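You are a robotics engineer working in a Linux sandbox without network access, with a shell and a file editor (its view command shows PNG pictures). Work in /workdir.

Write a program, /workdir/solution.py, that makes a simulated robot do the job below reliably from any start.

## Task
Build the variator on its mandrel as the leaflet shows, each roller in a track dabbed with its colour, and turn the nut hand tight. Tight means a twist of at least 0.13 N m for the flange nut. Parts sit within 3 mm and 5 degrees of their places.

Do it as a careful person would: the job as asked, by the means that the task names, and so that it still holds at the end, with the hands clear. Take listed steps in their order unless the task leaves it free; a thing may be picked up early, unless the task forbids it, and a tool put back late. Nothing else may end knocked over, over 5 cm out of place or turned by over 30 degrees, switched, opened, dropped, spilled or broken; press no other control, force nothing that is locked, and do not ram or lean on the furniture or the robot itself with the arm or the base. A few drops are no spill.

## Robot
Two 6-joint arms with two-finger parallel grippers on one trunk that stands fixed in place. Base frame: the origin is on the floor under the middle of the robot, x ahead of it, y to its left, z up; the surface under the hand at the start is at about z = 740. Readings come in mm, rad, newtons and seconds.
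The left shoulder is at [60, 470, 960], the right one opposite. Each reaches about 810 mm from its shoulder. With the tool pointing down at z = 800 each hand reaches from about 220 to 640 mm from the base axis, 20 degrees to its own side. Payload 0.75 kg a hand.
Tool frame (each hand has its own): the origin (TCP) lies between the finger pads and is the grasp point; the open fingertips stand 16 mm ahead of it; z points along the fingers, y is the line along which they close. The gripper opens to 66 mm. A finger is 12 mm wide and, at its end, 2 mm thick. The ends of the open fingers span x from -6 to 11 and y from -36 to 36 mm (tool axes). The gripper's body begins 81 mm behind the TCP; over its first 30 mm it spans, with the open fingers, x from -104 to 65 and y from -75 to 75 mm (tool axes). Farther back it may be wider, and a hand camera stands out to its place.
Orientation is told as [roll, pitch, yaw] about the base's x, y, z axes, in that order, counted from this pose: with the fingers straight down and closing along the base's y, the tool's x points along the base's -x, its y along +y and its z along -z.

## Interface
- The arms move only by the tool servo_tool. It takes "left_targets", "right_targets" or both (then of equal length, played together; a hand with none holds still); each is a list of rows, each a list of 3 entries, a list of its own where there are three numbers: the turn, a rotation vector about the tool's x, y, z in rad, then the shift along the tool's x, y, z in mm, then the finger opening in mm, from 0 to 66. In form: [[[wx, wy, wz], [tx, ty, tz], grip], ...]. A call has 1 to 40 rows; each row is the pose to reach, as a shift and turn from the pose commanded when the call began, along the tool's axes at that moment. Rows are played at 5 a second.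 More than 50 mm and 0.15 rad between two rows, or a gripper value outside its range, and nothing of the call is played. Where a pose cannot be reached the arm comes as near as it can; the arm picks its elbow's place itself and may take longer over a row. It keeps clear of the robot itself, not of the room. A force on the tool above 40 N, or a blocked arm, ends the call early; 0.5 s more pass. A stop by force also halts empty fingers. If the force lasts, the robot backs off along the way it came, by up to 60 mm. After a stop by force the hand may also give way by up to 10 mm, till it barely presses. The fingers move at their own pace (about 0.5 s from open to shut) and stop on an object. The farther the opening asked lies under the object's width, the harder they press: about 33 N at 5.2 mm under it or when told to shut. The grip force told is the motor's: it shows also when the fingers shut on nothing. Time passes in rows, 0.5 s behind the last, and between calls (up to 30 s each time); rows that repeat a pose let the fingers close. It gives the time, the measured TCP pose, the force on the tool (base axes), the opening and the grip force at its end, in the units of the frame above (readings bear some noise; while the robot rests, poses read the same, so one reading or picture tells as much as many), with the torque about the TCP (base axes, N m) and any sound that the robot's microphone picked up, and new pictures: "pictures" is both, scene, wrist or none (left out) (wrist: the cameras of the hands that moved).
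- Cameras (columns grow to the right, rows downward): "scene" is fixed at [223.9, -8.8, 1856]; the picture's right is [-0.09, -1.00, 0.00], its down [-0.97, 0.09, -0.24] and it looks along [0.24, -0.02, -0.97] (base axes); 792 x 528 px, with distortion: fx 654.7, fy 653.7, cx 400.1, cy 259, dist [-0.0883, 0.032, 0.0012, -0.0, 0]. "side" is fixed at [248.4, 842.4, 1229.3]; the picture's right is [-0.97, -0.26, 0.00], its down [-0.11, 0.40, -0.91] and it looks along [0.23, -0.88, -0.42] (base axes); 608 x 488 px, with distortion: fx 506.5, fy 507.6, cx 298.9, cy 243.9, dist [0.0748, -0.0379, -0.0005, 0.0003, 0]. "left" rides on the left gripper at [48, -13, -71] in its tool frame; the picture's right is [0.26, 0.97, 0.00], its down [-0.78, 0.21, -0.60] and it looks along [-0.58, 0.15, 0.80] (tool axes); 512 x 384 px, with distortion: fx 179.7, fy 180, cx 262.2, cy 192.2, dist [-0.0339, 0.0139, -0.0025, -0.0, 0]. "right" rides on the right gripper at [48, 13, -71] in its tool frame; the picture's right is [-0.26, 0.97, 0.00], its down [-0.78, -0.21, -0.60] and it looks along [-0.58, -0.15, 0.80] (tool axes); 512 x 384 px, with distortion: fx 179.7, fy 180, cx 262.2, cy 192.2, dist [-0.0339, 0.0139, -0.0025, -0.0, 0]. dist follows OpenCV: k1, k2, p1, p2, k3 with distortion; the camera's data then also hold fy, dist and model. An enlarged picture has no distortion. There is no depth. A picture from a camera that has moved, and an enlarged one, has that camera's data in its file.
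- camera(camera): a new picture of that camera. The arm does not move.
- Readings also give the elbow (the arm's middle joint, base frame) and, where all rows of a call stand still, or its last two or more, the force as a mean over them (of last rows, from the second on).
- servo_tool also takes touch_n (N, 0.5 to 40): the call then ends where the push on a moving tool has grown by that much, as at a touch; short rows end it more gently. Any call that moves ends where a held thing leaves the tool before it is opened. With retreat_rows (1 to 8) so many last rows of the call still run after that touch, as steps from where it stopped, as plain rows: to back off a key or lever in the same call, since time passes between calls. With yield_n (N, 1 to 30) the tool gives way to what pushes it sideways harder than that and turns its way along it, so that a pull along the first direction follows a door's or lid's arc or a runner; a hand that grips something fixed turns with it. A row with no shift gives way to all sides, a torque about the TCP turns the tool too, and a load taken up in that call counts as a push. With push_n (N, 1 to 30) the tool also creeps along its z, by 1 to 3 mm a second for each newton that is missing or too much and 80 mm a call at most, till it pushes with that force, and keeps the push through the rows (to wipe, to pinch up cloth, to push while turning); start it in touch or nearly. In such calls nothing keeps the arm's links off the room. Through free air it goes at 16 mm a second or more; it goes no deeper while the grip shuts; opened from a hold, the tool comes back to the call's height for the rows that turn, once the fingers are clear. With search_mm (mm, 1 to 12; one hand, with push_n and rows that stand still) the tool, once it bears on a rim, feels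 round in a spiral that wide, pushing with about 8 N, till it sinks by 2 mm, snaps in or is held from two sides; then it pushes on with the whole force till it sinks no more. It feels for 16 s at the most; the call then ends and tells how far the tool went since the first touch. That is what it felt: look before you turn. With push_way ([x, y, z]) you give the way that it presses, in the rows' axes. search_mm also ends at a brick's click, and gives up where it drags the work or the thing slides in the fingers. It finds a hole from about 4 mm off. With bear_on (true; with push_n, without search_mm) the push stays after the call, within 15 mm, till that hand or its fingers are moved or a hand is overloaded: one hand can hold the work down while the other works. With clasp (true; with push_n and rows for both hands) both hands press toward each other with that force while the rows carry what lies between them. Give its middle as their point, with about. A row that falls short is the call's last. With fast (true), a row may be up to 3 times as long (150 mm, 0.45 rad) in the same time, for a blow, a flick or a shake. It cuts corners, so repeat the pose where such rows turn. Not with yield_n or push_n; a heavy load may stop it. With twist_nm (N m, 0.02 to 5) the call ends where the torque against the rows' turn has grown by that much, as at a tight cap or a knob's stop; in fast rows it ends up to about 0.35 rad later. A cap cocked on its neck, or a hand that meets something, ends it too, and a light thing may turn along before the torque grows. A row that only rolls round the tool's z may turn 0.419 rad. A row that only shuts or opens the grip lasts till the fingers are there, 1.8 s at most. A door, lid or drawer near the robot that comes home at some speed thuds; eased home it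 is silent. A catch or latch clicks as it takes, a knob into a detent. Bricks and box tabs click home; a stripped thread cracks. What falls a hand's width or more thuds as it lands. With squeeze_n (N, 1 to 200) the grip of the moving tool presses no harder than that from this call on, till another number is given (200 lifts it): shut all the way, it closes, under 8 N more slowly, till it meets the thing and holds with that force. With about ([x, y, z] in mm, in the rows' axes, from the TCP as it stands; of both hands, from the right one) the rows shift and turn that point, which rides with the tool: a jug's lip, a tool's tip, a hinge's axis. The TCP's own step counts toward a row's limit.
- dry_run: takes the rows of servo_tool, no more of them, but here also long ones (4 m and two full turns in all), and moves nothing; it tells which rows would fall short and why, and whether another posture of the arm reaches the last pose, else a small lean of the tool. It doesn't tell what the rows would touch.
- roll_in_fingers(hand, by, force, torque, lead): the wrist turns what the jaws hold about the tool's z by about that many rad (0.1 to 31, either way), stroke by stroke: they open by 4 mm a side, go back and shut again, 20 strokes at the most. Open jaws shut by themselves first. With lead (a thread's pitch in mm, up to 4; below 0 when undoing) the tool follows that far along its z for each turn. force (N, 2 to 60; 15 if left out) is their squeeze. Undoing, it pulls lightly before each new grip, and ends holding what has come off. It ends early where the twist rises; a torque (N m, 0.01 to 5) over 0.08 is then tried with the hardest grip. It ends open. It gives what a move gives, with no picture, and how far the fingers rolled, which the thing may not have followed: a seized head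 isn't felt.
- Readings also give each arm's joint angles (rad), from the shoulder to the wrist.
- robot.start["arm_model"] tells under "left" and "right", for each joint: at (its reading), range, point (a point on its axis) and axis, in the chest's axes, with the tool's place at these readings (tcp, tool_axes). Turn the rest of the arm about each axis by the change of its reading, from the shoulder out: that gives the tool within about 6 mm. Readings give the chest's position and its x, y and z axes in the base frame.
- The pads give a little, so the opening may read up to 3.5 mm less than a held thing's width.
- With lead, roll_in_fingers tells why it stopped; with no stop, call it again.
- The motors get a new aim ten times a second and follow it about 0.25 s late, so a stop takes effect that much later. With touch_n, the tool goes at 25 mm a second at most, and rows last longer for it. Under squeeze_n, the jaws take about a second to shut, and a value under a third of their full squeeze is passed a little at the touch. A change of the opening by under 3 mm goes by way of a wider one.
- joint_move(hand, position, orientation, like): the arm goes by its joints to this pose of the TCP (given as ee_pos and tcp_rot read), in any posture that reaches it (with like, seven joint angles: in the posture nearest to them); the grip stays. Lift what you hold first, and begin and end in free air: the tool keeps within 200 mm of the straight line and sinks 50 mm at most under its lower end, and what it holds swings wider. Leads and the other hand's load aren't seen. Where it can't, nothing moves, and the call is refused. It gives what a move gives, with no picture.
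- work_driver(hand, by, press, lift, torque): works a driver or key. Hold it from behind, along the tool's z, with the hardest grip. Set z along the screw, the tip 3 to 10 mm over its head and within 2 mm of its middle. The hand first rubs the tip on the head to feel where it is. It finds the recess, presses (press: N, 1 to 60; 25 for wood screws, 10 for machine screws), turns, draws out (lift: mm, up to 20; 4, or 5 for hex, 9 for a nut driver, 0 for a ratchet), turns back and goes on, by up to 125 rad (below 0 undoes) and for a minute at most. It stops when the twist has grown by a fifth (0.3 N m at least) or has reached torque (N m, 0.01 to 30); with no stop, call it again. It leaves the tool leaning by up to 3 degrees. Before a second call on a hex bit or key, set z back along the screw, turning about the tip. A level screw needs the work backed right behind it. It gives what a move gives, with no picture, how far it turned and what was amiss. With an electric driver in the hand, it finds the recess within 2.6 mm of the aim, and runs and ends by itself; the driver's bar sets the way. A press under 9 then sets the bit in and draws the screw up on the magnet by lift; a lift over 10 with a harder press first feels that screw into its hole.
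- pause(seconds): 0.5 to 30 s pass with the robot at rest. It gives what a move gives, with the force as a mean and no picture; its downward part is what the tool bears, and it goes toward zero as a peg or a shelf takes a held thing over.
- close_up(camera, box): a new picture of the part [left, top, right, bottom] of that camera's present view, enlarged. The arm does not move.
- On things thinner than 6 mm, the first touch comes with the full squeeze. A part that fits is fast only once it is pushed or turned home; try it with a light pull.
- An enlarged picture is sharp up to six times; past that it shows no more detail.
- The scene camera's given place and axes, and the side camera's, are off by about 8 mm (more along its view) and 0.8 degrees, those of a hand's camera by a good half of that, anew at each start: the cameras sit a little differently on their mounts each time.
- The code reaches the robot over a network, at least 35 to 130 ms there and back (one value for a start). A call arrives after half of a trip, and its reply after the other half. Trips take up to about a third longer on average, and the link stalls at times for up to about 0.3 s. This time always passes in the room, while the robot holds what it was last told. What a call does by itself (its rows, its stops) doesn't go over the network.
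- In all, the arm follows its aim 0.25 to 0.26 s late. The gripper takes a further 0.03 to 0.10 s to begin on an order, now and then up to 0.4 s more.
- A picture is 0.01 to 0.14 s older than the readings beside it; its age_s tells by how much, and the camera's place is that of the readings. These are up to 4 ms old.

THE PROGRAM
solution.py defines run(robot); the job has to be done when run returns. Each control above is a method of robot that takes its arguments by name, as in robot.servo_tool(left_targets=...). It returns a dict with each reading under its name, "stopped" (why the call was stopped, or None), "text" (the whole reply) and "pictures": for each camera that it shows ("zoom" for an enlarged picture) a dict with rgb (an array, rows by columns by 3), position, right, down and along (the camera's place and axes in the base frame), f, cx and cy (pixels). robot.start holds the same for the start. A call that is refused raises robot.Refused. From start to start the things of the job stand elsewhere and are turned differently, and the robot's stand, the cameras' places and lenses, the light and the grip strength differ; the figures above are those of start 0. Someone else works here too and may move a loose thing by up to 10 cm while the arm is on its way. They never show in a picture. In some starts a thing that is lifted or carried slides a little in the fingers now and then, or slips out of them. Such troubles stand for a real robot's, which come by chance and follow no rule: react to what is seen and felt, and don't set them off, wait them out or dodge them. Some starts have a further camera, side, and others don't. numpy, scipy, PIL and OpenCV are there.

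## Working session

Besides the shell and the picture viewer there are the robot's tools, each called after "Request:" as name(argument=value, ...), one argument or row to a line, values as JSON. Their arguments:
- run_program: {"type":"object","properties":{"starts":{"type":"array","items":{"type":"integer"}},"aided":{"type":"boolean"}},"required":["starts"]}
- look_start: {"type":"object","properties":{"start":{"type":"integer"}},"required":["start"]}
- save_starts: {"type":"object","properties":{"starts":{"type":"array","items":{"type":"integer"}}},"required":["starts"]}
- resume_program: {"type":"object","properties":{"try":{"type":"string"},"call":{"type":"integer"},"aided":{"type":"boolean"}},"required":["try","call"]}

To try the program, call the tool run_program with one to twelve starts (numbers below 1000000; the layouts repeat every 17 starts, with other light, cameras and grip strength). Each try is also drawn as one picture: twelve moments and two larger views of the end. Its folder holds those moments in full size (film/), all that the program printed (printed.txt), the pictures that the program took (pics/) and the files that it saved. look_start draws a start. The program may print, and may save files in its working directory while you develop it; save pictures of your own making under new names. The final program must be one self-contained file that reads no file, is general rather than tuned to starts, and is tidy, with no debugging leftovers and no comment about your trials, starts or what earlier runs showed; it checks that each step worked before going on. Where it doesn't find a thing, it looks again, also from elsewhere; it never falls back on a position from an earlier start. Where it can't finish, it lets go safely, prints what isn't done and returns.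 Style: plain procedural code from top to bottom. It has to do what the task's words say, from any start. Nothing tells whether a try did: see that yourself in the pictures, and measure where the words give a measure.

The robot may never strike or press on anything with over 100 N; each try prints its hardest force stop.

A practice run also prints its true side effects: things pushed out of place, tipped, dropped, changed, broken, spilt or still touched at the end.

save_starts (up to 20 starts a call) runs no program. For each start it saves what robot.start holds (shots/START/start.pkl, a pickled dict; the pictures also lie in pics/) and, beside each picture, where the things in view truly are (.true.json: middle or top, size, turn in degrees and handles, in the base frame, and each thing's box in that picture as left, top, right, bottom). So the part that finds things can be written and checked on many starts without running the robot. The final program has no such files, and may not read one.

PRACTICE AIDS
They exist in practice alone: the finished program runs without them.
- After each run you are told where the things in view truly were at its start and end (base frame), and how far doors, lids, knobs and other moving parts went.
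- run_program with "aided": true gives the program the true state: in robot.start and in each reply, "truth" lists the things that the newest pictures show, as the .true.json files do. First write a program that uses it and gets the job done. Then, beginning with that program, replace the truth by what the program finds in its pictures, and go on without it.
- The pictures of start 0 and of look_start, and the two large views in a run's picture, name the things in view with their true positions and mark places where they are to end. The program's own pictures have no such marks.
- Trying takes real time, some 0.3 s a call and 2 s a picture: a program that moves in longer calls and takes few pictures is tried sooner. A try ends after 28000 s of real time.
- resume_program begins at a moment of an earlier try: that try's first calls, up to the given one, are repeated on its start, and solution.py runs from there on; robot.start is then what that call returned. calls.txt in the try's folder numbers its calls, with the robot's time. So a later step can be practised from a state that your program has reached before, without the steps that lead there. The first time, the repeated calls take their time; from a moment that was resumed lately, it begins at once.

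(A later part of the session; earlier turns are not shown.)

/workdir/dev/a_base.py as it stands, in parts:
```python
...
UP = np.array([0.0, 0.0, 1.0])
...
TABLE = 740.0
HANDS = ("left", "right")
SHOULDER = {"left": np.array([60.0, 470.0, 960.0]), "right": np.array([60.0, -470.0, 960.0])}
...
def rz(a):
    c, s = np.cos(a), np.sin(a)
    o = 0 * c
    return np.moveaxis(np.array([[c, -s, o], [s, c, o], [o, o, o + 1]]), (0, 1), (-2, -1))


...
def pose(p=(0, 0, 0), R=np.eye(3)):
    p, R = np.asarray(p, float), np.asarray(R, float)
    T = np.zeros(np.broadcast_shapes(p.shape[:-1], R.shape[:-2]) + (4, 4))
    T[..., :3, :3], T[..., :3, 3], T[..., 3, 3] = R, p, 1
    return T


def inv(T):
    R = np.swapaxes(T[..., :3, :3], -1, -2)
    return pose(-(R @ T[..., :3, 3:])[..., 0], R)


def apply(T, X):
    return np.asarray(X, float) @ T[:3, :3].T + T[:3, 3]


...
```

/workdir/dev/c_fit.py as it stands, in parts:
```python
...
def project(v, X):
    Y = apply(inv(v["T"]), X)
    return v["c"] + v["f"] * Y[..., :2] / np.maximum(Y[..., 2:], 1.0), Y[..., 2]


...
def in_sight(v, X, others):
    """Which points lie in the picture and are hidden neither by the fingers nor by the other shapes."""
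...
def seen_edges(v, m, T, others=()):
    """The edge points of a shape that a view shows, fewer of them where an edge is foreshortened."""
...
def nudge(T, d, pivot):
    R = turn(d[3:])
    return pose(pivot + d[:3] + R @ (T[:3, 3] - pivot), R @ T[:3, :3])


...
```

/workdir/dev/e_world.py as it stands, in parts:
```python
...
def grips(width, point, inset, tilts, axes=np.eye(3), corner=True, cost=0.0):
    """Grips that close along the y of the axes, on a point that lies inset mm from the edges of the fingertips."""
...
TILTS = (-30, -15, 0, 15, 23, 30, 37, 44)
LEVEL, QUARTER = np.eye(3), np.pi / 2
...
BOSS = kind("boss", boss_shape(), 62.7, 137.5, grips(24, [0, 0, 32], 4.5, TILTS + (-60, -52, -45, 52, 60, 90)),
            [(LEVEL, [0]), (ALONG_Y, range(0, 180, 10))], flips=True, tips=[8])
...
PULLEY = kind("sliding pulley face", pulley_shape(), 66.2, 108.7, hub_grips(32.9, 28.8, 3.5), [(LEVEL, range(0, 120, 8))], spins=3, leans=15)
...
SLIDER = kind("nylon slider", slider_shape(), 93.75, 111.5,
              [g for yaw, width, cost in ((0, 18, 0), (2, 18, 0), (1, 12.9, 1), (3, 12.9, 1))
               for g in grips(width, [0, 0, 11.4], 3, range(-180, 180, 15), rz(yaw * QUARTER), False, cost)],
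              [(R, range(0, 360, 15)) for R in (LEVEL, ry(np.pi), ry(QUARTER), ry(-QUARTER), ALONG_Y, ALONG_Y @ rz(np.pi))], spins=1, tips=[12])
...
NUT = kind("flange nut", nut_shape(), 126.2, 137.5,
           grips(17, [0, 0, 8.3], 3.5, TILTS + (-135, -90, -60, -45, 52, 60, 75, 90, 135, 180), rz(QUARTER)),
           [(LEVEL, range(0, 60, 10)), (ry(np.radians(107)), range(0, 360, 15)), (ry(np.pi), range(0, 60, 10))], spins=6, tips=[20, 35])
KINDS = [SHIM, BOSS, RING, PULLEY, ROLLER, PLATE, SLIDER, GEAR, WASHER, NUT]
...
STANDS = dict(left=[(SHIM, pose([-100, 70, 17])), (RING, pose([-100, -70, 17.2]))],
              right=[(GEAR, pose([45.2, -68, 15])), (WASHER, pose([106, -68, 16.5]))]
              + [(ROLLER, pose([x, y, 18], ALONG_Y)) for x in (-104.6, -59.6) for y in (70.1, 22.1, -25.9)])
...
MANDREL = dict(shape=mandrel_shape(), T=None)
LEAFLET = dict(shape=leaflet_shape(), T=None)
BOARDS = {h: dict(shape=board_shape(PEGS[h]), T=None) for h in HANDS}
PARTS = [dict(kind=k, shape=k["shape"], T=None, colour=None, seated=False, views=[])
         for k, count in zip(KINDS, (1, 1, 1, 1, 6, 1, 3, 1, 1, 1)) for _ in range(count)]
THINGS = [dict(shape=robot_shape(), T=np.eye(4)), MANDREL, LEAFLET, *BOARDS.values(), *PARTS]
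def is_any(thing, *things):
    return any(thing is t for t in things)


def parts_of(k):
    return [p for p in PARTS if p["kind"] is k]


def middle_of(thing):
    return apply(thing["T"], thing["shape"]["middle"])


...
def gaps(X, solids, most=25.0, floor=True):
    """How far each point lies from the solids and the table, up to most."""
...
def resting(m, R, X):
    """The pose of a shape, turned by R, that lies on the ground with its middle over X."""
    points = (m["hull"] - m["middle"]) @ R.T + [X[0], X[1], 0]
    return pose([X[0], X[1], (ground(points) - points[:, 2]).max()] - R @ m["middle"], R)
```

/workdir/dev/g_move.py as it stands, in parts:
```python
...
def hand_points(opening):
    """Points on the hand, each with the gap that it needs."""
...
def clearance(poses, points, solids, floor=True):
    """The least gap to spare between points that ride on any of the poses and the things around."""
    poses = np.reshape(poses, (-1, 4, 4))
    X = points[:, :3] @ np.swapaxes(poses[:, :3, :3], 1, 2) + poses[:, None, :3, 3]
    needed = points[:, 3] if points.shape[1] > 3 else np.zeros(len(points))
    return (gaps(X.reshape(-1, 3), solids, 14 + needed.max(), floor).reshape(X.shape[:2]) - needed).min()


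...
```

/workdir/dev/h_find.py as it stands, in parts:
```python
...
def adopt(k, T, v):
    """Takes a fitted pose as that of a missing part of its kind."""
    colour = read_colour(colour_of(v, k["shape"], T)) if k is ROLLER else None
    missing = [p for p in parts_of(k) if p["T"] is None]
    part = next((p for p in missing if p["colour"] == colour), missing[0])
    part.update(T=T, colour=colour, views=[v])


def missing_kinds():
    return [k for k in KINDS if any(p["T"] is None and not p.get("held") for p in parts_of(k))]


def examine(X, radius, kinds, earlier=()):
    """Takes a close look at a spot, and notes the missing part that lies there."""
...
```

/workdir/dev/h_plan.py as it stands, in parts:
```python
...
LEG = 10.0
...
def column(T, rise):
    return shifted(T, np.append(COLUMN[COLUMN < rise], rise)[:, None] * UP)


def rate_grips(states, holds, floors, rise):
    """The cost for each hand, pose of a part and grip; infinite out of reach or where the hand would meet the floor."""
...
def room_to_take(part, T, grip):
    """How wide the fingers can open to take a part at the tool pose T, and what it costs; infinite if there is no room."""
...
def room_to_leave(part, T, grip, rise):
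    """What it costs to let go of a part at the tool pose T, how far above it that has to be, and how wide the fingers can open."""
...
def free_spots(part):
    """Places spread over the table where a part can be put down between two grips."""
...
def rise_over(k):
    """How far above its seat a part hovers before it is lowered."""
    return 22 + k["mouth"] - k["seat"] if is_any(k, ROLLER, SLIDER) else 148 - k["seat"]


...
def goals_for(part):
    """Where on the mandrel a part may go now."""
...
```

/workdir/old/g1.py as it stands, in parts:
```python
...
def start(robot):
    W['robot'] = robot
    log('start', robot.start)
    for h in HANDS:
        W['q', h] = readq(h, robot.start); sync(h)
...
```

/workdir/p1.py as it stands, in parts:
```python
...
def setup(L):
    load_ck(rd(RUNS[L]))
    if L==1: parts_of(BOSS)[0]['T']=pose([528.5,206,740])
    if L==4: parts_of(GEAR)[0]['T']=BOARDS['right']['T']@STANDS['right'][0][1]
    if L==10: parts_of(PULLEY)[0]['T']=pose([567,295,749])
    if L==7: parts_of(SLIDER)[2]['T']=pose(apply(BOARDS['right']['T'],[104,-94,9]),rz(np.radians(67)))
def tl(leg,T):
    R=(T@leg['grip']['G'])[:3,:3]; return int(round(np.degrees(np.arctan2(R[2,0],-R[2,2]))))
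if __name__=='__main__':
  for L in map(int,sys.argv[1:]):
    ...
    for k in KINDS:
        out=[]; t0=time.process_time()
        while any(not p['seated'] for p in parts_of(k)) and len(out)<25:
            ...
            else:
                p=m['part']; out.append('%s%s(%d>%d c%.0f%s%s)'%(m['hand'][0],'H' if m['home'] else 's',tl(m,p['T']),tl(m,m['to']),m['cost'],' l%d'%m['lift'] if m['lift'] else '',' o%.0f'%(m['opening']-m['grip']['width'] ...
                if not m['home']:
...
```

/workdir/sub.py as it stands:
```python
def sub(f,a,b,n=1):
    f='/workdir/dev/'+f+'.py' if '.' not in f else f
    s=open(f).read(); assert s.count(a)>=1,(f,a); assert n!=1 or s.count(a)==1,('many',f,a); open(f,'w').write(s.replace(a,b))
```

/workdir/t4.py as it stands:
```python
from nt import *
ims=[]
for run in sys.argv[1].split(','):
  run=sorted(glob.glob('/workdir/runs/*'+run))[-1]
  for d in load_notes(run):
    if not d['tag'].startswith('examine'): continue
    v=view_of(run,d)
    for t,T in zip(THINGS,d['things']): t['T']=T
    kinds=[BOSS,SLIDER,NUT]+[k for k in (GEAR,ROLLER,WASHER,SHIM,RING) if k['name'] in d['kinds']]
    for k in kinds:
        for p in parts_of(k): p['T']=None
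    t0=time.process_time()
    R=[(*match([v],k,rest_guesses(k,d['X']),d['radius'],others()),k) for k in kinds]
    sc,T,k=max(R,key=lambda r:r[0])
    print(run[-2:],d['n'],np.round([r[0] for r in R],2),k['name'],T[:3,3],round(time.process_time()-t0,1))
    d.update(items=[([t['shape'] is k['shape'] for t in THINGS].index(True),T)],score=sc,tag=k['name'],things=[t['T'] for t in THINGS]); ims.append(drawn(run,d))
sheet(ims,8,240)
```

```bash
cd /workdir; sleep 5; cat /tmp/a.txt | grep -v -e 'r shim' -e 'd ring' | cut -c1-330; grep -e 'r shim' -e 'd ring' /tmp/b.txt | tr '\n' ' '
```

```text
layout 0
   boss lH(-30>-30 c13) [0s]
   y face lH(-30>-30 c13) [0s]
   roller rH(0>-30 c13 l3) turnl46/46 rH(0>-30 c12 l3) turnl60/60 rH(0>-30 c12 l3) turnl60/60 rH(0>-30 c12 l3) turnl59/59 rH(0>-30 c12 l3) turnl59/59 rH(0>-30 c12 l3) [14s]
    plate rH(-34>-37 c14) [0s]
   slider lH(-15>-15 c12 l1) rH(30>30 c14 l2) FAIL [0s]
   r gear rH(-37>-37 c14) [0s]
   washer rH(-37>-37 c15 l4) [0s]
   ge nut lH(30>30 c13) [0s]
layout 1
   boss lH(-37>-37 c14) [0s]
   y face lH(-37>-37 c14) [0s]
   roller rs(-30>-30 c25) lH(-15>-30 c13 l3) turnl-44/-44 rs(-30>-30 c25) lH(-15>-30 c13 l3) turnl-50/-59 rs(0>-45 c25) lH(-15>-30 c13 l3) turnl-69/-69 rs(0>-30 c25) lH(-15>-30 c13 l3) turnl-50/-59 rs(15>-30 c24) lH(-15>-30 c13 l3) turnl-69/-69 rs(-30>-30 c25) lH(-15>-30 c13 l3) [9s]
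    plate FAIL [0s]
   slider rs(45>-33 c28) lH(-30>-30 c13 l2) turnl-71/-90 rs(-30>48 c28) lH(-30>-30 c13 l2) FAIL [2s]
   r gear rs(-23>-23 c25) lH(-37>-37 c13) [0s]
   washer rs(-30>-30 c31 l4) lH(-37>-37 c16) [0s]
   ge nut lH(45>45 c15) [0s]
layout 3
   boss lH(0>0 c10) [0s]
   y face lH(0>0 c10) [0s]
   roller rH(0>-30 c12 l3) turnl-45/-45 rH(0>-30 c12 l3) turnl-60/-60 rH(0>-30 c12 l3) turnl-60/-60 rH(0>-30 c12 l3) turnl-59/-59 rH(0>-30 c12 l3) turnl-59/-59 rH(0>-30 c12 l3) [21s]
    plate rH(-35>-37 c13) [0s]
   slider lH(0>0 c12) rs(-15>-15 c21) lH(0>0 c11) ls(-15>-15 c23) lH(0>0 c10) [8s]
   r gear rH(-37>-37 c13) [0s]
   washer rH(-37>-37 c14 l4) [0s]
   ge nut FAIL [0s]
layout 4
   boss lH(-30>-30 c12) [0s]
   y face lH(-23>-23 c11) [0s]
   roller rs(-15>-15 c22) lH(0>-30 c12 l3) rs(30>-15 c23) lH(0>-15 c11 l2) rs(0>-15 c23) lH(0>-30 c13 l3) rs(0>-15 c24) lH(0>-30 c14 l3) rs(30>-15 c25) lH(0>-30 c13 l3) turnl-118/-118 rs(0>-15 c22) lH(0>-15 c11 l2) [22s]
    plate FAIL [0s]
   slider lH(-35>-30 c14 l2) turnl59/59 rH(-30>-30 c15 l2) rs(45>45 c29) lH(-15>-15 c12 l1) [2s]
   r gear rH(-44>-44 c16) [0s]
   washer rH(-44>-44 c17 l4) [0s]
   ge nut FAIL [0s]
layout 5
   boss lH(-23>-23 c11) [0s]
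   y face lH(-23>-23 c11) [0s]
   roller rH(0>-30 c13 l3) turnl-49/-49 rH(0>-30 c13 l3) turnr-59/-59 rH(0>-30 c13 l3) turnl-59/-59 rH(0>-30 c13 l3) turnr-59/-59 rH(0>-30 c13 l3) turnl-60/-60 rH(0>-30 c13 l3) [16s]
    plate lH(-23>-23 c11) [0s]
   slider lH(-32>-30 c13 l2) rH(29>30 c14 l2) rs(-15>-15 c28) lH(-45>-45 c17 l2) [1s]
   r gear rH(-36>-37 c14) [0s]
   washer rH(-37>-37 c15 l4) [0s]
   ge nut lH(-23>-23 c12) [0s]
layout 6
   boss lH(0>0 c10) [0s]
   y face lH(0>0 c10) [0s]
   roller rH(0>-15 c12 l2) rH(0>-30 c13 l3) rH(0>-30 c13 l3) turnr-76/-76 rH(0>-15 c12 l2) rH(0>-30 c12 l3) rH(0>-30 c14 l3) [16s]
    plate rH(-26>-30 c12) [0s]
   slider lH(0>0 c11) lH(-30>-30 c14 l2) turnr89/89 rs(0>0 c21) rH(-15>-15 c11 l1) [12s]
   r gear rH(-21>-23 c12) [0s]
   washer rH(-23>-23 c13 l3) [0s]
   ge nut rH(-30>-30 c13) [0s]
layout 7
   boss lH(-30>-30 c12) [0s]
   y face lH(-14>-30 c11) [0s]
   roller rH(0>-30 c13 l3) rH(0>-30 c13 l3) turnl87/87 rH(0>-30 c12 l3) turnl60/60 rH(0>-30 c12 l3) turnr59/59 rH(0>-30 c12 l3) turnl59/59 rH(0>-30 c12 l3) [14s]
    plate rH(-37>-37 c13) [0s]
   slider rH(45>45 c17 l2) rs(-15>-15 c24) rH(30>30 c13 l2) rs(-15>-15 c26) lH(-30>-30 c14 l2) [2s]
   r gear rH(-36>-37 c13) [0s]
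   washer rH(-37>-37 c14 l4) [0s]
   ge nut lH(30>30 c12) [0s]
layout 8
   boss lH(0>0 c10) [0s]
   y face lH(-15>-15 c10) [0s]
   roller rH(0>-15 c12 l2) rH(0>-30 c13 l3) rH(0>-30 c13 l3) turnl75/75 rH(0>-15 c12 l2) rH(0>-30 c13 l3) turnl59/59 rH(0>-15 c12 l2) [9s]
    plate rH(-25>-30 c12) [0s]
   slider rH(-15>-15 c12 l1) rH(45>45 c16 l2) rs(0>0 c25) lH(30>30 c14 l2) [3s]
   r gear rH(-30>-30 c12) [0s]
   washer rH(-23>-23 c13 l3) [0s]
   ge nut lH(0>0 c10) [0s]
   r shim lH(30>30 c14 l1) [0s]    d ring lH(-37>-37 c14 l3) [0s]    r shim lH(0>0 c10) [0s]    d ring lH(0>0 c11 l2) [0s]    r shim lH(-15>-15 c11 l1) [0s]    d ring lH(-15>-15 c12 l3) [0s]    r shim lH(0>0 c10) [0s]    d ring lH(0>0 c11 l2) [0s]    r shim lH(0>0 c11) [0s]    d ring lH(0>0 c11 l2) [1s]    r shim lH(-30>-30 c14 l1) [0s]    d ring lH(-30>-30 c14 l3) [0s]    r shim lH(0>0 c11) [0s]    d ring lH(0>0 c11 l2) [1s]    r shim lH(-37>-37 c15 l1) [0s]    d ring rH(-37>-37 c15 l3) [0s] 
```

```bash
cd /workdir; cat > p2.py <<'EOF'
from p1 import *
def name_of(t): return t['kind']['name'] if 'kind' in t else 'mandrel' if t is MANDREL else 'leaflet' if t is LEAFLET else 'board' if t is not THINGS[0] else 'robot'
def culprit(poses,pts,part=None):
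    r=[(clearance(poses,pts,[(t['shape'],t['T'])],floor=False),name_of(t)) for t in THINGS if t['T'] is not None and t is not part]+[(clearance(poses,pts,[]),'table')]
    c=min(r); return '%s %.1f'%(c[1],c[0])
def seat_before(k):
    for kk in KINDS[:[x is k for x in KINDS].index(True)]:
        for p in parts_of(kk):
            p['T']=goals_for(p)[0]; p['seated']=True
            if kk is PULLEY: p['dabs']=['blue','yellow']*3
def why(L,k,i=0):
    setup(L); seat_before(k); p=parts_of(k)[i]
    print('== L',L,k['name'],middle_of(p),'z axis',p['T'][:3,2],'x axis',p['T'][:3,0],'dist',[int(np.linalg.norm((SHOULDER[h]-middle_of(p))[:2])) for h in HANDS])
    c=rate_grips(p['T'][None],k['grips'],np.array([TABLE]),40)[:,0]
    from collections import Counter
    for hi,h in enumerate(HANDS):
        ok=[];bad=Counter()
        for g in np.flatnonzero(np.isfinite(c[hi])):
            G=k['grips'][g]; T=p['T']@G['G']
            if np.isfinite(room_to_take(p,T,G)[0]): ok.append((G['width'],tl(dict(grip=G),p['T']),int(np.degrees(np.arccos(-G['G'][2,2])))))
            else: bad[culprit(column(T,40),hand_points(G['width']+4.4)).split()[0]]+=1
        print('  ',h,'ok (w,tilt,approach)',sorted(set(ok)),dict(bad))
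    goals=(np.array(goals_for(p))[:,None]@k['same']).reshape(-1,4,4)
    c=rate_grips(goals,k['grips'],np.full(len(goals),TABLE),rise_over(k))
    for hi,h in enumerate(HANDS):
        print('   leave',h,sorted({(k['grips'][g]['width'],tl(dict(grip=k['grips'][g]),goals[e]),bool(np.isfinite(room_to_leave(p,goals[e]@k['grips'][g]['G'],k['grips'][g],rise_over(k))[0]))) for e,g in np.argwhere(np.isfinite(c[hi]))[:300]}))
    print('   spots',[s.astype(int).tolist() for s in free_spots(p)])
if __name__=='__main__':
    for a in eval(sys.argv[1]): why(*a)
EOF
python3 p2.py "(1,PLATE),(4,PLATE),(16,BOSS),(4,NUT),(9,NUT),(3,NUT),(10,NUT)"
```

```text
== L 1 ramp plate [647.22 -22.84 758.2 ] z axis [-0.01  0.18  0.98] x axis [ 0.77  0.63 -0.1 ] dist [766, 738]
   left ok (w,tilt,approach) [] {}
   right ok (w,tilt,approach) [] {}
   leave left [(29.84, -44, True), (29.84, -37, True)]
   leave right []
   spots [[455, 45, 740], [470, 90, 740], [470, -345, 740]]
== L 4 ramp plate [ 601.16 -107.22  756.5 ] z axis [0.07 0.12 0.99] x axis [-0.1   0.99 -0.11] dist [791, 651]
   left ok (w,tilt,approach) [] {}
   right ok (w,tilt,approach) [(29.84, -41, 44), (29.84, -39, 44), (29.84, -38, 44), (29.84, -37, 44), (29.84, -36, 44), (29.84, -32, 37), (29.84, -31, 37), (29.84, -30, 37), (29.84, -29, 37), (29.84, -24, 29), (29.84, -23, 29), (29.84, -22, 29), (29.84, 22, 29), (29.84, 24, 29)] {}
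   leave left [(29.84, -44, True), (29.84, -37, True), (29.84, -30, True), (29.84, -23, True), (29.84, -15, True), (29.84, 15, True), (29.84, 30, True)]
   leave right []
   spots [[410, -390, 740], [575, 345, 749]]
== L 16 boss [615.06 300.29 762.36] z axis [ 0.    1.   -0.06] x axis [-1.  0.  0.] dist [580, 949]
   left ok (w,tilt,approach) [] {'sliding': 32, 'board': 1}
   right ok (w,tilt,approach) [] {}
   leave left [(24, -60, True), (24, -52, True), (24, -44, True), (24, 45, True), (24, 52, True), (24, 60, True)]
   leave right [(24, -60, True), (24, -52, True), (24, -44, True), (24, -37, True), (24, -30, True), (24, -23, True), (24, 30, True), (24, 45, True), (24, 52, True), (24, 60, True)]
   spots [[350, 15, 740], [455, 195, 749], [425, -150, 740], [440, 240, 749], [440, -315, 749]]
== L 4 flange nut [653.04 127.21 746.46] z axis [ 0. -0.  1.] x axis [0.24 0.97 0.  ] dist [684, 841]
   left ok (w,tilt,approach) [] {'sliding': 2, 'ramp': 1}
   right ok (w,tilt,approach) [] {}
   leave left [(17, -60, True), (17, -52, True), (17, -44, True), (17, -37, True), (17, -30, True), (17, -23, True), (17, -15, True), (17, 30, True), (17, 45, True), (17, 60, True)]
   leave right [(17, -60, True), (17, -52, True), (17, 45, True), (17, 60, True)]
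   spots [[380, 0, 740], [380, 150, 740], [470, -210, 749], [485, 315, 749], [425, -375, 740]]
== L 9 flange nut [401.12 523.65 749.84] z axis [-0.94 -0.15 -0.29] x axis [ 0.29  0.04 -0.96] dist [345, 1050]
   left ok (w,tilt,approach) [] {'flange': 4}
   right ok (w,tilt,approach) [] {}
   leave left [(17, -44, True), (17, -37, True), (17, -30, True)]
   leave right []
   spots [[440, 45, 740], [440, 165, 740], [440, -300, 740], [410, 330, 740]]
== L 3 flange nut [603.72 298.31 749.84] z axis [ 0.95 -0.12 -0.29] x axis [-0.29  0.04 -0.96] dist [570, 941]
   left ok (w,tilt,approach) [] {'board': 2, 'flange': 2}
   right ok (w,tilt,approach) [] {}
   leave left [(17, -60, True), (17, -52, True), (17, -44, True), (17, -37, True), (17, -30, True), (17, -23, True), (17, -15, True), (17, 0, True), (17, 15, True), (17, 30, True), (17, 45, True), (17, 60, True)]
   leave right [(17, -60, True), (17, -52, True), (17, -44, True), (17, -37, True), (17, 45, True), (17, 60, True)]
   spots [[365, 15, 740], [455, 15, 740], [515, 165, 740], [455, -150, 749], [425, 330, 749], [425, -330, 740]]
== L 10 flange nut [318.86 440.29 749.84] z axis [-0.95  0.14 -0.29] x axis [ 0.29 -0.04 -0.96] dist [260, 946]
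   left ok (w,tilt,approach) [] {'board': 2, 'flange': 2}
   right ok (w,tilt,approach) [] {}
   leave left [(17, -60, True), (17, -52, True), (17, -44, True), (17, -37, True), (17, -30, True), (17, -23, True), (17, -15, True), (17, 0, True), (17, 15, True), (17, 30, True), (17, 45, True), (17, 60, True)]
   leave right [(17, -60, True), (17, -52, True), (17, -44, True), (17, -37, True), (17, 45, True), (17, 60, True)]
   spots [[365, 0, 740], [455, 0, 740], [530, 150, 740], [455, -180, 749], [425, 345, 749], [425, -345, 740]]
```

```bash
cd /workdir; python3 nt.py 017_start43,018_start50,018_start45 examine 7 270; python3 - <<'EOF'
import pickle
s=pickle.load(open('shots/0/start.pkl','rb'))
print([j['range'] for j in s['arm_model']['left']['joints']] if 'joints' in s['arm_model']['left'] else s['arm_model']['left'])
EOF
```

```text
27
{'at': [1.07896, 0.49724, 0.0, 0.76637, 0.00122, 1.90119, 1.07547], 'range': [[-3.05433, 3.05433], [-1.81514, 1.22173], [0.0, 0.0], [0.03491, 3.10669], [-3.05433, 3.05433], [-1.8326, 2.19911], [-3.05433, 3.05433]], 'point': [[60.0, 470.0, -48.1], [60.0, 470.0, 0.0], [60.0, 470.0, 0.0], [152.3, 297.7, 235.3], [242.3, 129.7, 295.7], [287.4, 45.7, 326.0], [286.1, 47.8, 221.3]], 'axis': [[0.0, 0.0, -1.0], [0.8814, 0.4723, 0.0], [0.0, 0.0, 0.0], [0.8814, 0.4723, 0.0], [-0.4502, 0.8402, -0.3024], [0.8816, 0.472, -0.0012], [0.012, -0.0199, 0.9997]], 'slides': [False, False, False, False, False, False, False], 'tcp': [285.0, 49.7, 126.3], 'tool_axes': [[-0.9999, 0.0029, 0.0113], [0.0032, 0.9998, 0.0199], [-0.0112, 0.0199, -0.9997]]}
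```

View /workdir/pics/m.png

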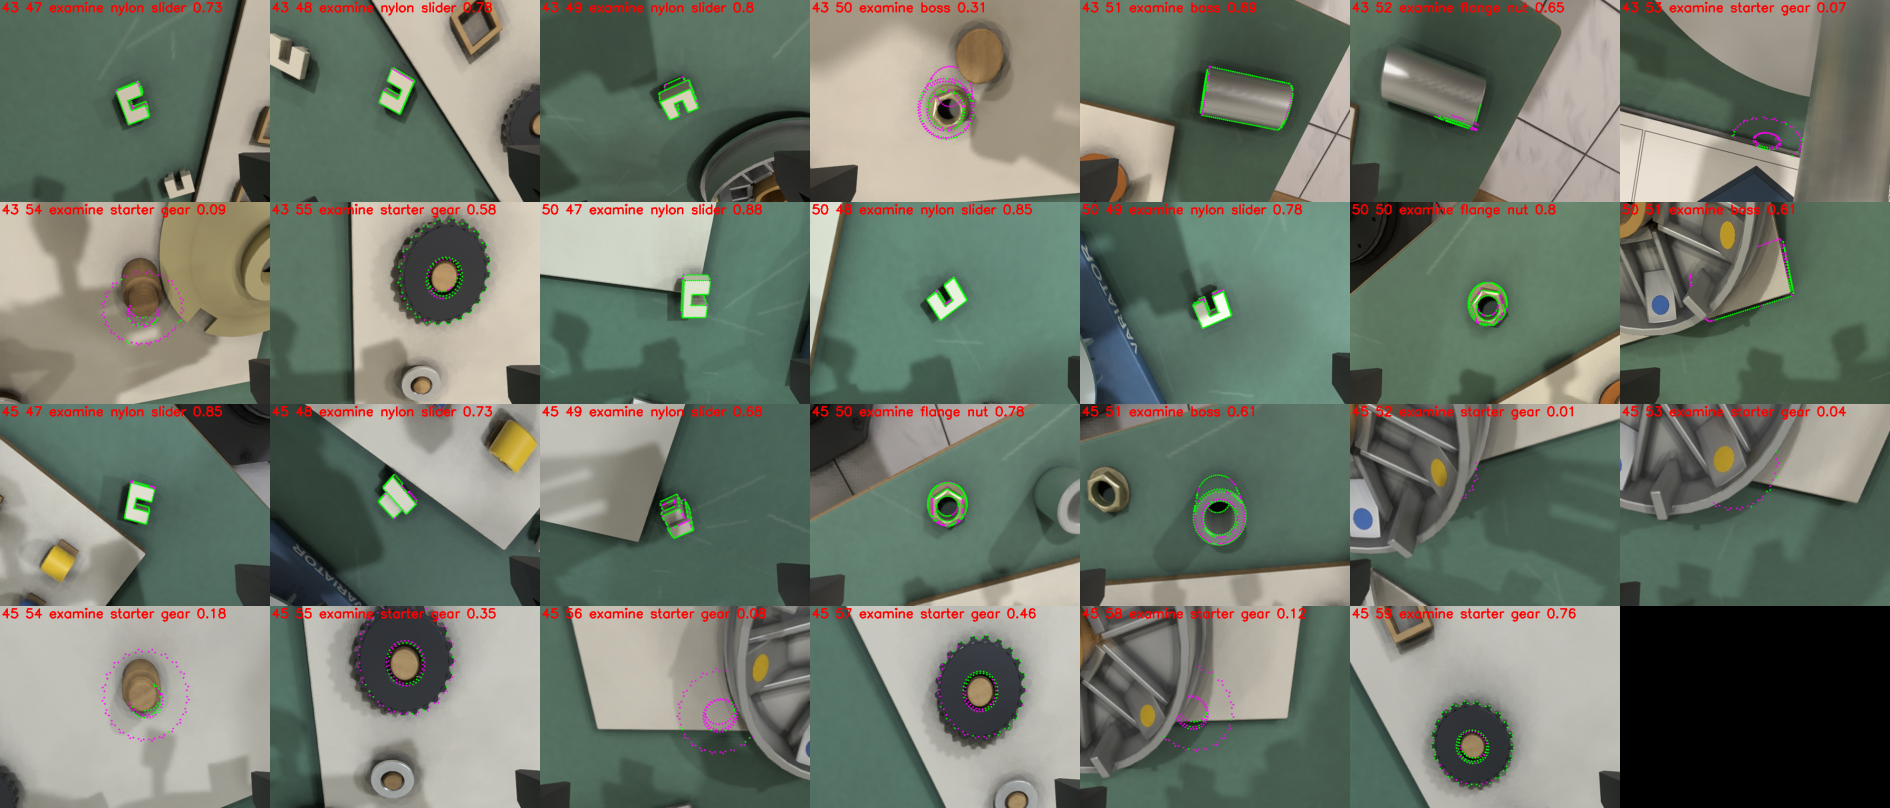

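```bash
cd /workdir; python3 - <<'EOF'
from sub import sub
sub('c_fit','''    ok[ok] = in_sight(v, apply(T, X[ok]), [(m, T)] + list(others))
    return X[ok], D[ok]
''','''    ok[ok] = in_sight(v, apply(T, X[ok]), [(m, T)] + list(others))
    if "explained" in v:
        ok[ok] = v["explained"][tuple(project(v, apply(T, X[ok]))[0].round().astype(int).T[::-1])] == 0
    return X[ok], D[ok]


def without_edges_of(v, solids):
    """The view, with the edges of known things ruled out as evidence for another."""
    explained = np.zeros(v["size"][::-1], np.uint8)
    for n, (m, T) in enumerate(solids):
        X, D = seen_edges(v, m, T, solids[:n] + solids[n + 1:])
        ends = project(v, apply(T, np.stack([X - 0.6 * m["step"] * D, X + 0.6 * m["step"] * D], 1)))[0]
        if len(X):
            cv2.polylines(explained, list(ends.round().astype(np.int32)), False, 1, int(1 + v["f"] / np.linalg.norm(apply(T, X[0]) - v["T"][:3, 3])))
    return dict(v, explained=explained)
''')
sub('b_shape','''return dict(X=np.vstack(X), D=np.vstack(D), sides''','''return dict(X=np.vstack(X), D=np.vstack(D), step=step, sides''')
sub('h_find','''    full = [share * len(seen_edges(dict(views[0], fingers=[], c=views[0]["c"] + 2000, size=9000), m, f[0])[0]) for f in fits]
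''','''    open_view = dict(T=views[0]["T"], f=1, c=9, size=99, fingers=[])
    full = [share * len(seen_edges(open_view, m, f[0])[0]) for f in fits]
''')
sub('h_find','''    v, m = views[0], k["shape"]
    shrink''','''    views = [without_edges_of(v, solids) for v in views]
    v, m = views[0], k["shape"]
    shrink''')
sub('h_find','''    taken = any(np.linalg.norm(apply(U, n["middle"]) - middle) < 10 for n, U in solids)
    return score * (not taken) * (1 - np.mean(gaps(apply(T, m["X"]), solids, floor=False) < -1.5)) ** 2, T
''','''    return score * (1 - np.mean(gaps(apply(T, m["X"]), solids, floor=False) < -1.5)) ** 2, T
''')
sub('h_find','''    return [resting(k["shape"], rz(np.radians(yaw)) @ R, X) for R, yaws in k["rests"] for yaw in yaws]
''','''    stands = [BOARDS[h]["T"] @ home for h in HANDS for kept, home in STANDS[h] if kept is k]
    return ([resting(k["shape"], rz(np.radians(yaw)) @ R, X) for R, yaws in k["rests"] for yaw in yaws]
            + [T @ pose(R=rz(np.radians(yaw))) for T in stands if np.linalg.norm((T[:3, 3] - X)[:2]) < 30 for yaw in k["rests"][0][1][:4]])
''')
sub('h_find','''            if score > 0.42:
                adopt(k, T, near[0])
''','''            if score > 0.42:
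                adopt(k, T, near[0])
            elif is_any(k, *missing_kinds()):
                examine(T[:3, 3], 8, [k])
''')
sub('h_find','''        for k, home in STANDS[h]:
            T = BOARDS[h]["T"] @ home
''','''        for k, home in STANDS[h]:
            T = BOARDS[h]["T"] @ home
            if not is_any(k, *missing_kinds()) or any(p["T"] is not None and np.linalg.norm(p["T"][:3, 3] - T[:3, 3]) < 10 for p in PARTS):
                continue
''')
sub('e_world','TILTS = (-30, -15, 0, 15, 23, 30, 37, 44)','TILTS = (-30, -15, 0, 15, 23, 30, 37, 44, 51, 58)')
sub('e_world','TILTS + (-60, -52, -45, 52, 60, 90))','TILTS + (-60, -52, -45, 90))')
sub('e_world','''              [g for yaw, width, cost in ((0, 18, 0), (2, 18, 0), (1, 12.9, 1), (3, 12.9, 1))
               for g in grips(width, [0, 0, 11.4], 3, range(-180, 180, 15), rz(yaw * QUARTER), False, cost)],''',
'''              [g for yaw, width, cost in ((0, 18, 0), (2, 18, 0), (1, 12.9, 1), (3, 12.9, 1))
               for height, tilts in ((11.4, range(-150, 151, 15)), (8.7, range(120, 241, 15)))
               for g in grips(width, [0, 0, height], 3, tilts, rz(yaw * QUARTER), False, cost)],''')
sub('e_world','''           grips(17, [0, 0, 8.3], 3.5, TILTS + (-135, -90, -60, -45, 52, 60, 75, 90, 135, 180), rz(QUARTER)),''',
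'''           grips(17, [0, 0, 8.3], 3.5, TILTS + (-135, -45, 135, 180), rz(QUARTER))
           + grips(19.4, [0, 0, 8.3], 3.5, (-105, -90, -75, -60, 60, 75, 90, 105), corner=False, cost=2),''')
sub('g_move','(bend > 0.57)','(bend > 0.47)')
sub('g_move','6 * np.maximum(0.85 - bend, 0)','6 * np.maximum(0.85 - bend, 0) + 20 * np.maximum(0.6 - bend, 0)')
sub('h_plan','''W["table"][u[:, 1], u[:, 0]] - 15)''','''W["table"][u[:, 1], u[:, 0]] - 8)''')
sub('h_plan','''room > size + 20, merit''','''room > size + 12, merit''')
sub('h_plan','''room[k] > size + 20''','''room[k] > size + 12''')
sub('h_plan','''def room_to_take(part, T, grip):
    """How wide the fingers can open to take a part at the tool pose T, and what it costs; infinite if there is no room."""
''','''def room_to_take(part, lying, T, grip):
    """What it costs to take a part that lies so at the tool pose T, and how wide the fingers can open for it."""
''')
sub('h_plan','''around + [(part["shape"], T @ inv(grip["G"]))]''','''around + [(part["shape"], lying)]''')
sub('h_plan','''def plan(part, goals, held=None, with_stops=False):
    """The cheapest way to bring a part to one of the goals; gives its first leg, with the cost of the whole.

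    held: the hand and the grip, if the part is in one already."""
''','''def skewed(part, angle):
    return nudge(part["T"], np.r_[0, 0, 0, angle * UP], middle_of(part))


def plan(part, goals, held=None):
    """The best way to bring a part to one of the goals; gives its first leg, with the cost of the whole.

    held: the hand and the grip, if the part is in one already."""
    best = dict(cost=np.inf)
    for with_stops in (False, True):
        for skew in (0, 0.3, -0.3) if is_any(part["kind"], NUT, SLIDER) and not held else (0,):
            if best["cost"] > (1 + with_stops) * LEG + 8 * (skew != 0):
                leg = cheapest_way(part, goals, held, with_stops, skew)
                best = min(best, dict(leg, cost=leg["cost"] + 4 * (skew != 0), skew=skew), key=lambda b: b["cost"])
    return best


def cheapest_way(part, goals, held, with_stops, skew):
    """skew: how far the first grip is turned off the part's faces, which the closing fingers then set straight."""
''')
sub('h_plan','''starts, ends, leads, costs = part["T"][None], goals''','''starts, ends, leads, costs = skewed(part, skew)[None], goals''')
sub('h_plan','''room_to_take(part, starts[s] @ G[g], holds[g])''','''room_to_take(part, starts[s] if s else part["T"], starts[s] @ G[g], holds[g])''')
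sub('h_plan','''    return dict(cost=np.inf) if with_stops else plan(part, goals[::len(k["same"])], held, True)''','''    return dict(cost=np.inf)''')
sub('h_plan','''room_to_take(part, arcs[0, g], holds[g])''','''room_to_take(part, part["T"], arcs[0, g], holds[g])''')
EOF
sed -i 's/room_to_take(p,T,G)/room_to_take(p,p["T"],T,G)/' p2.py
python3 - <<'EOF'
s=open('/workdir/p1.py').read()
s=s.replace("    if L==7:","    if L==16: parts_of(BOSS)[0]['T']=pose([393,352,740])\n    if L==9: parts_of(NUT)[0]['T']=pose(apply(BOARDS['left']['T'],[14,-8,9]))\n    if L==7:")
s=s.replace("' l%d'%m['lift'] if m['lift'] else ''","(' l%d'%m['lift'] if m['lift'] else '')+(' skew' if m['skew'] else '')")
s=s.replace("        out=[]; t0","        if os.environ.get('ONLY') and k['name'][-3:] not in os.environ['ONLY']:\n            for p in parts_of(k):\n                p['T']=goals_for(p)[0]; p['seated']=True; p['dabs']=['blue','yellow']*3\n            continue\n        out=[]; t0")
open('/workdir/p1.py','w').write(s)
EOF
(python3 t4.py 017_start43,018_start50,018_start45,017_start42 > /tmp/c.txt 2>&1 &); ONLY=ate,der,nut python3 p1.py 0 1 3 4 9 10 11 | cut -c1-300; cat /tmp/c.txt
```

```text
layout 0
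    plate rH(-34>-37 c14) [0s]
   slider lH(-15>-15 c12 l1) rH(-45>-45 c17 l2) rs(0>0 c47) rs(45>-45 c35) rH(-45>45 c19 l2) [5s]
   ge nut lH(30>30 c13) [0s]
layout 1
    plate FAIL [0s]
   slider lH(45>-45 c20 l2 skew) turnl-59/-59 rs(45>-45 c28) lH(-30>-30 c13 l2) FAIL [5s]
   ge nut lH(45>45 c15) [0s]
layout 3
    plate rH(-33>-37 c14) [0s]
   slider lH(0>0 c13) lH(30>30 c18 l2 skew) rs(-15>-15 c22) lH(0>0 c11) [6s]
   ge nut ls(-2>-2 c40 skew) lH(47>-60 c18) [1s]
layout 4
    plate rH(-38>-44 c16) [0s]
   slider lH(-35>-30 c15 l2) rH(30>30 c16 l2) rs(45>45 c29) lH(-15>-15 c12 l1) [2s]
   ge nut lH(-44>-44 c19 skew) [0s]
layout 9
    plate rs(-37>-37 c28) lH(-37>-37 c13) [0s]
   slider lH(-30>-30 c13 l2) rs(-15>-15 c28) lH(45>45 c16 l2) turnl87/87 rs(-15>-15 c25 o8) lH(-30>-30 c13 l2) [3s]
   ge nut lH(-30>-30 c14) [0s]
layout 10
    plate rH(-36>-37 c14) [0s]
   slider rH(-30>-30 c12 l2) lH(45>45 c16 l2) rs(-30>-30 c24) lH(0>0 c11) [1s]
   ge nut ls(-2>-2 c33) lH(47>-60 c18) [1s]
layout 11
    plate rH(-41>-44 c14) [0s]
   slider lH(-30>-30 c13 l2) rs(0>0 c44 skew) lH(-45>45 c20 l2 skew) FAIL [10s]
   ge nut lH(-15>-15 c11) [0s]
```

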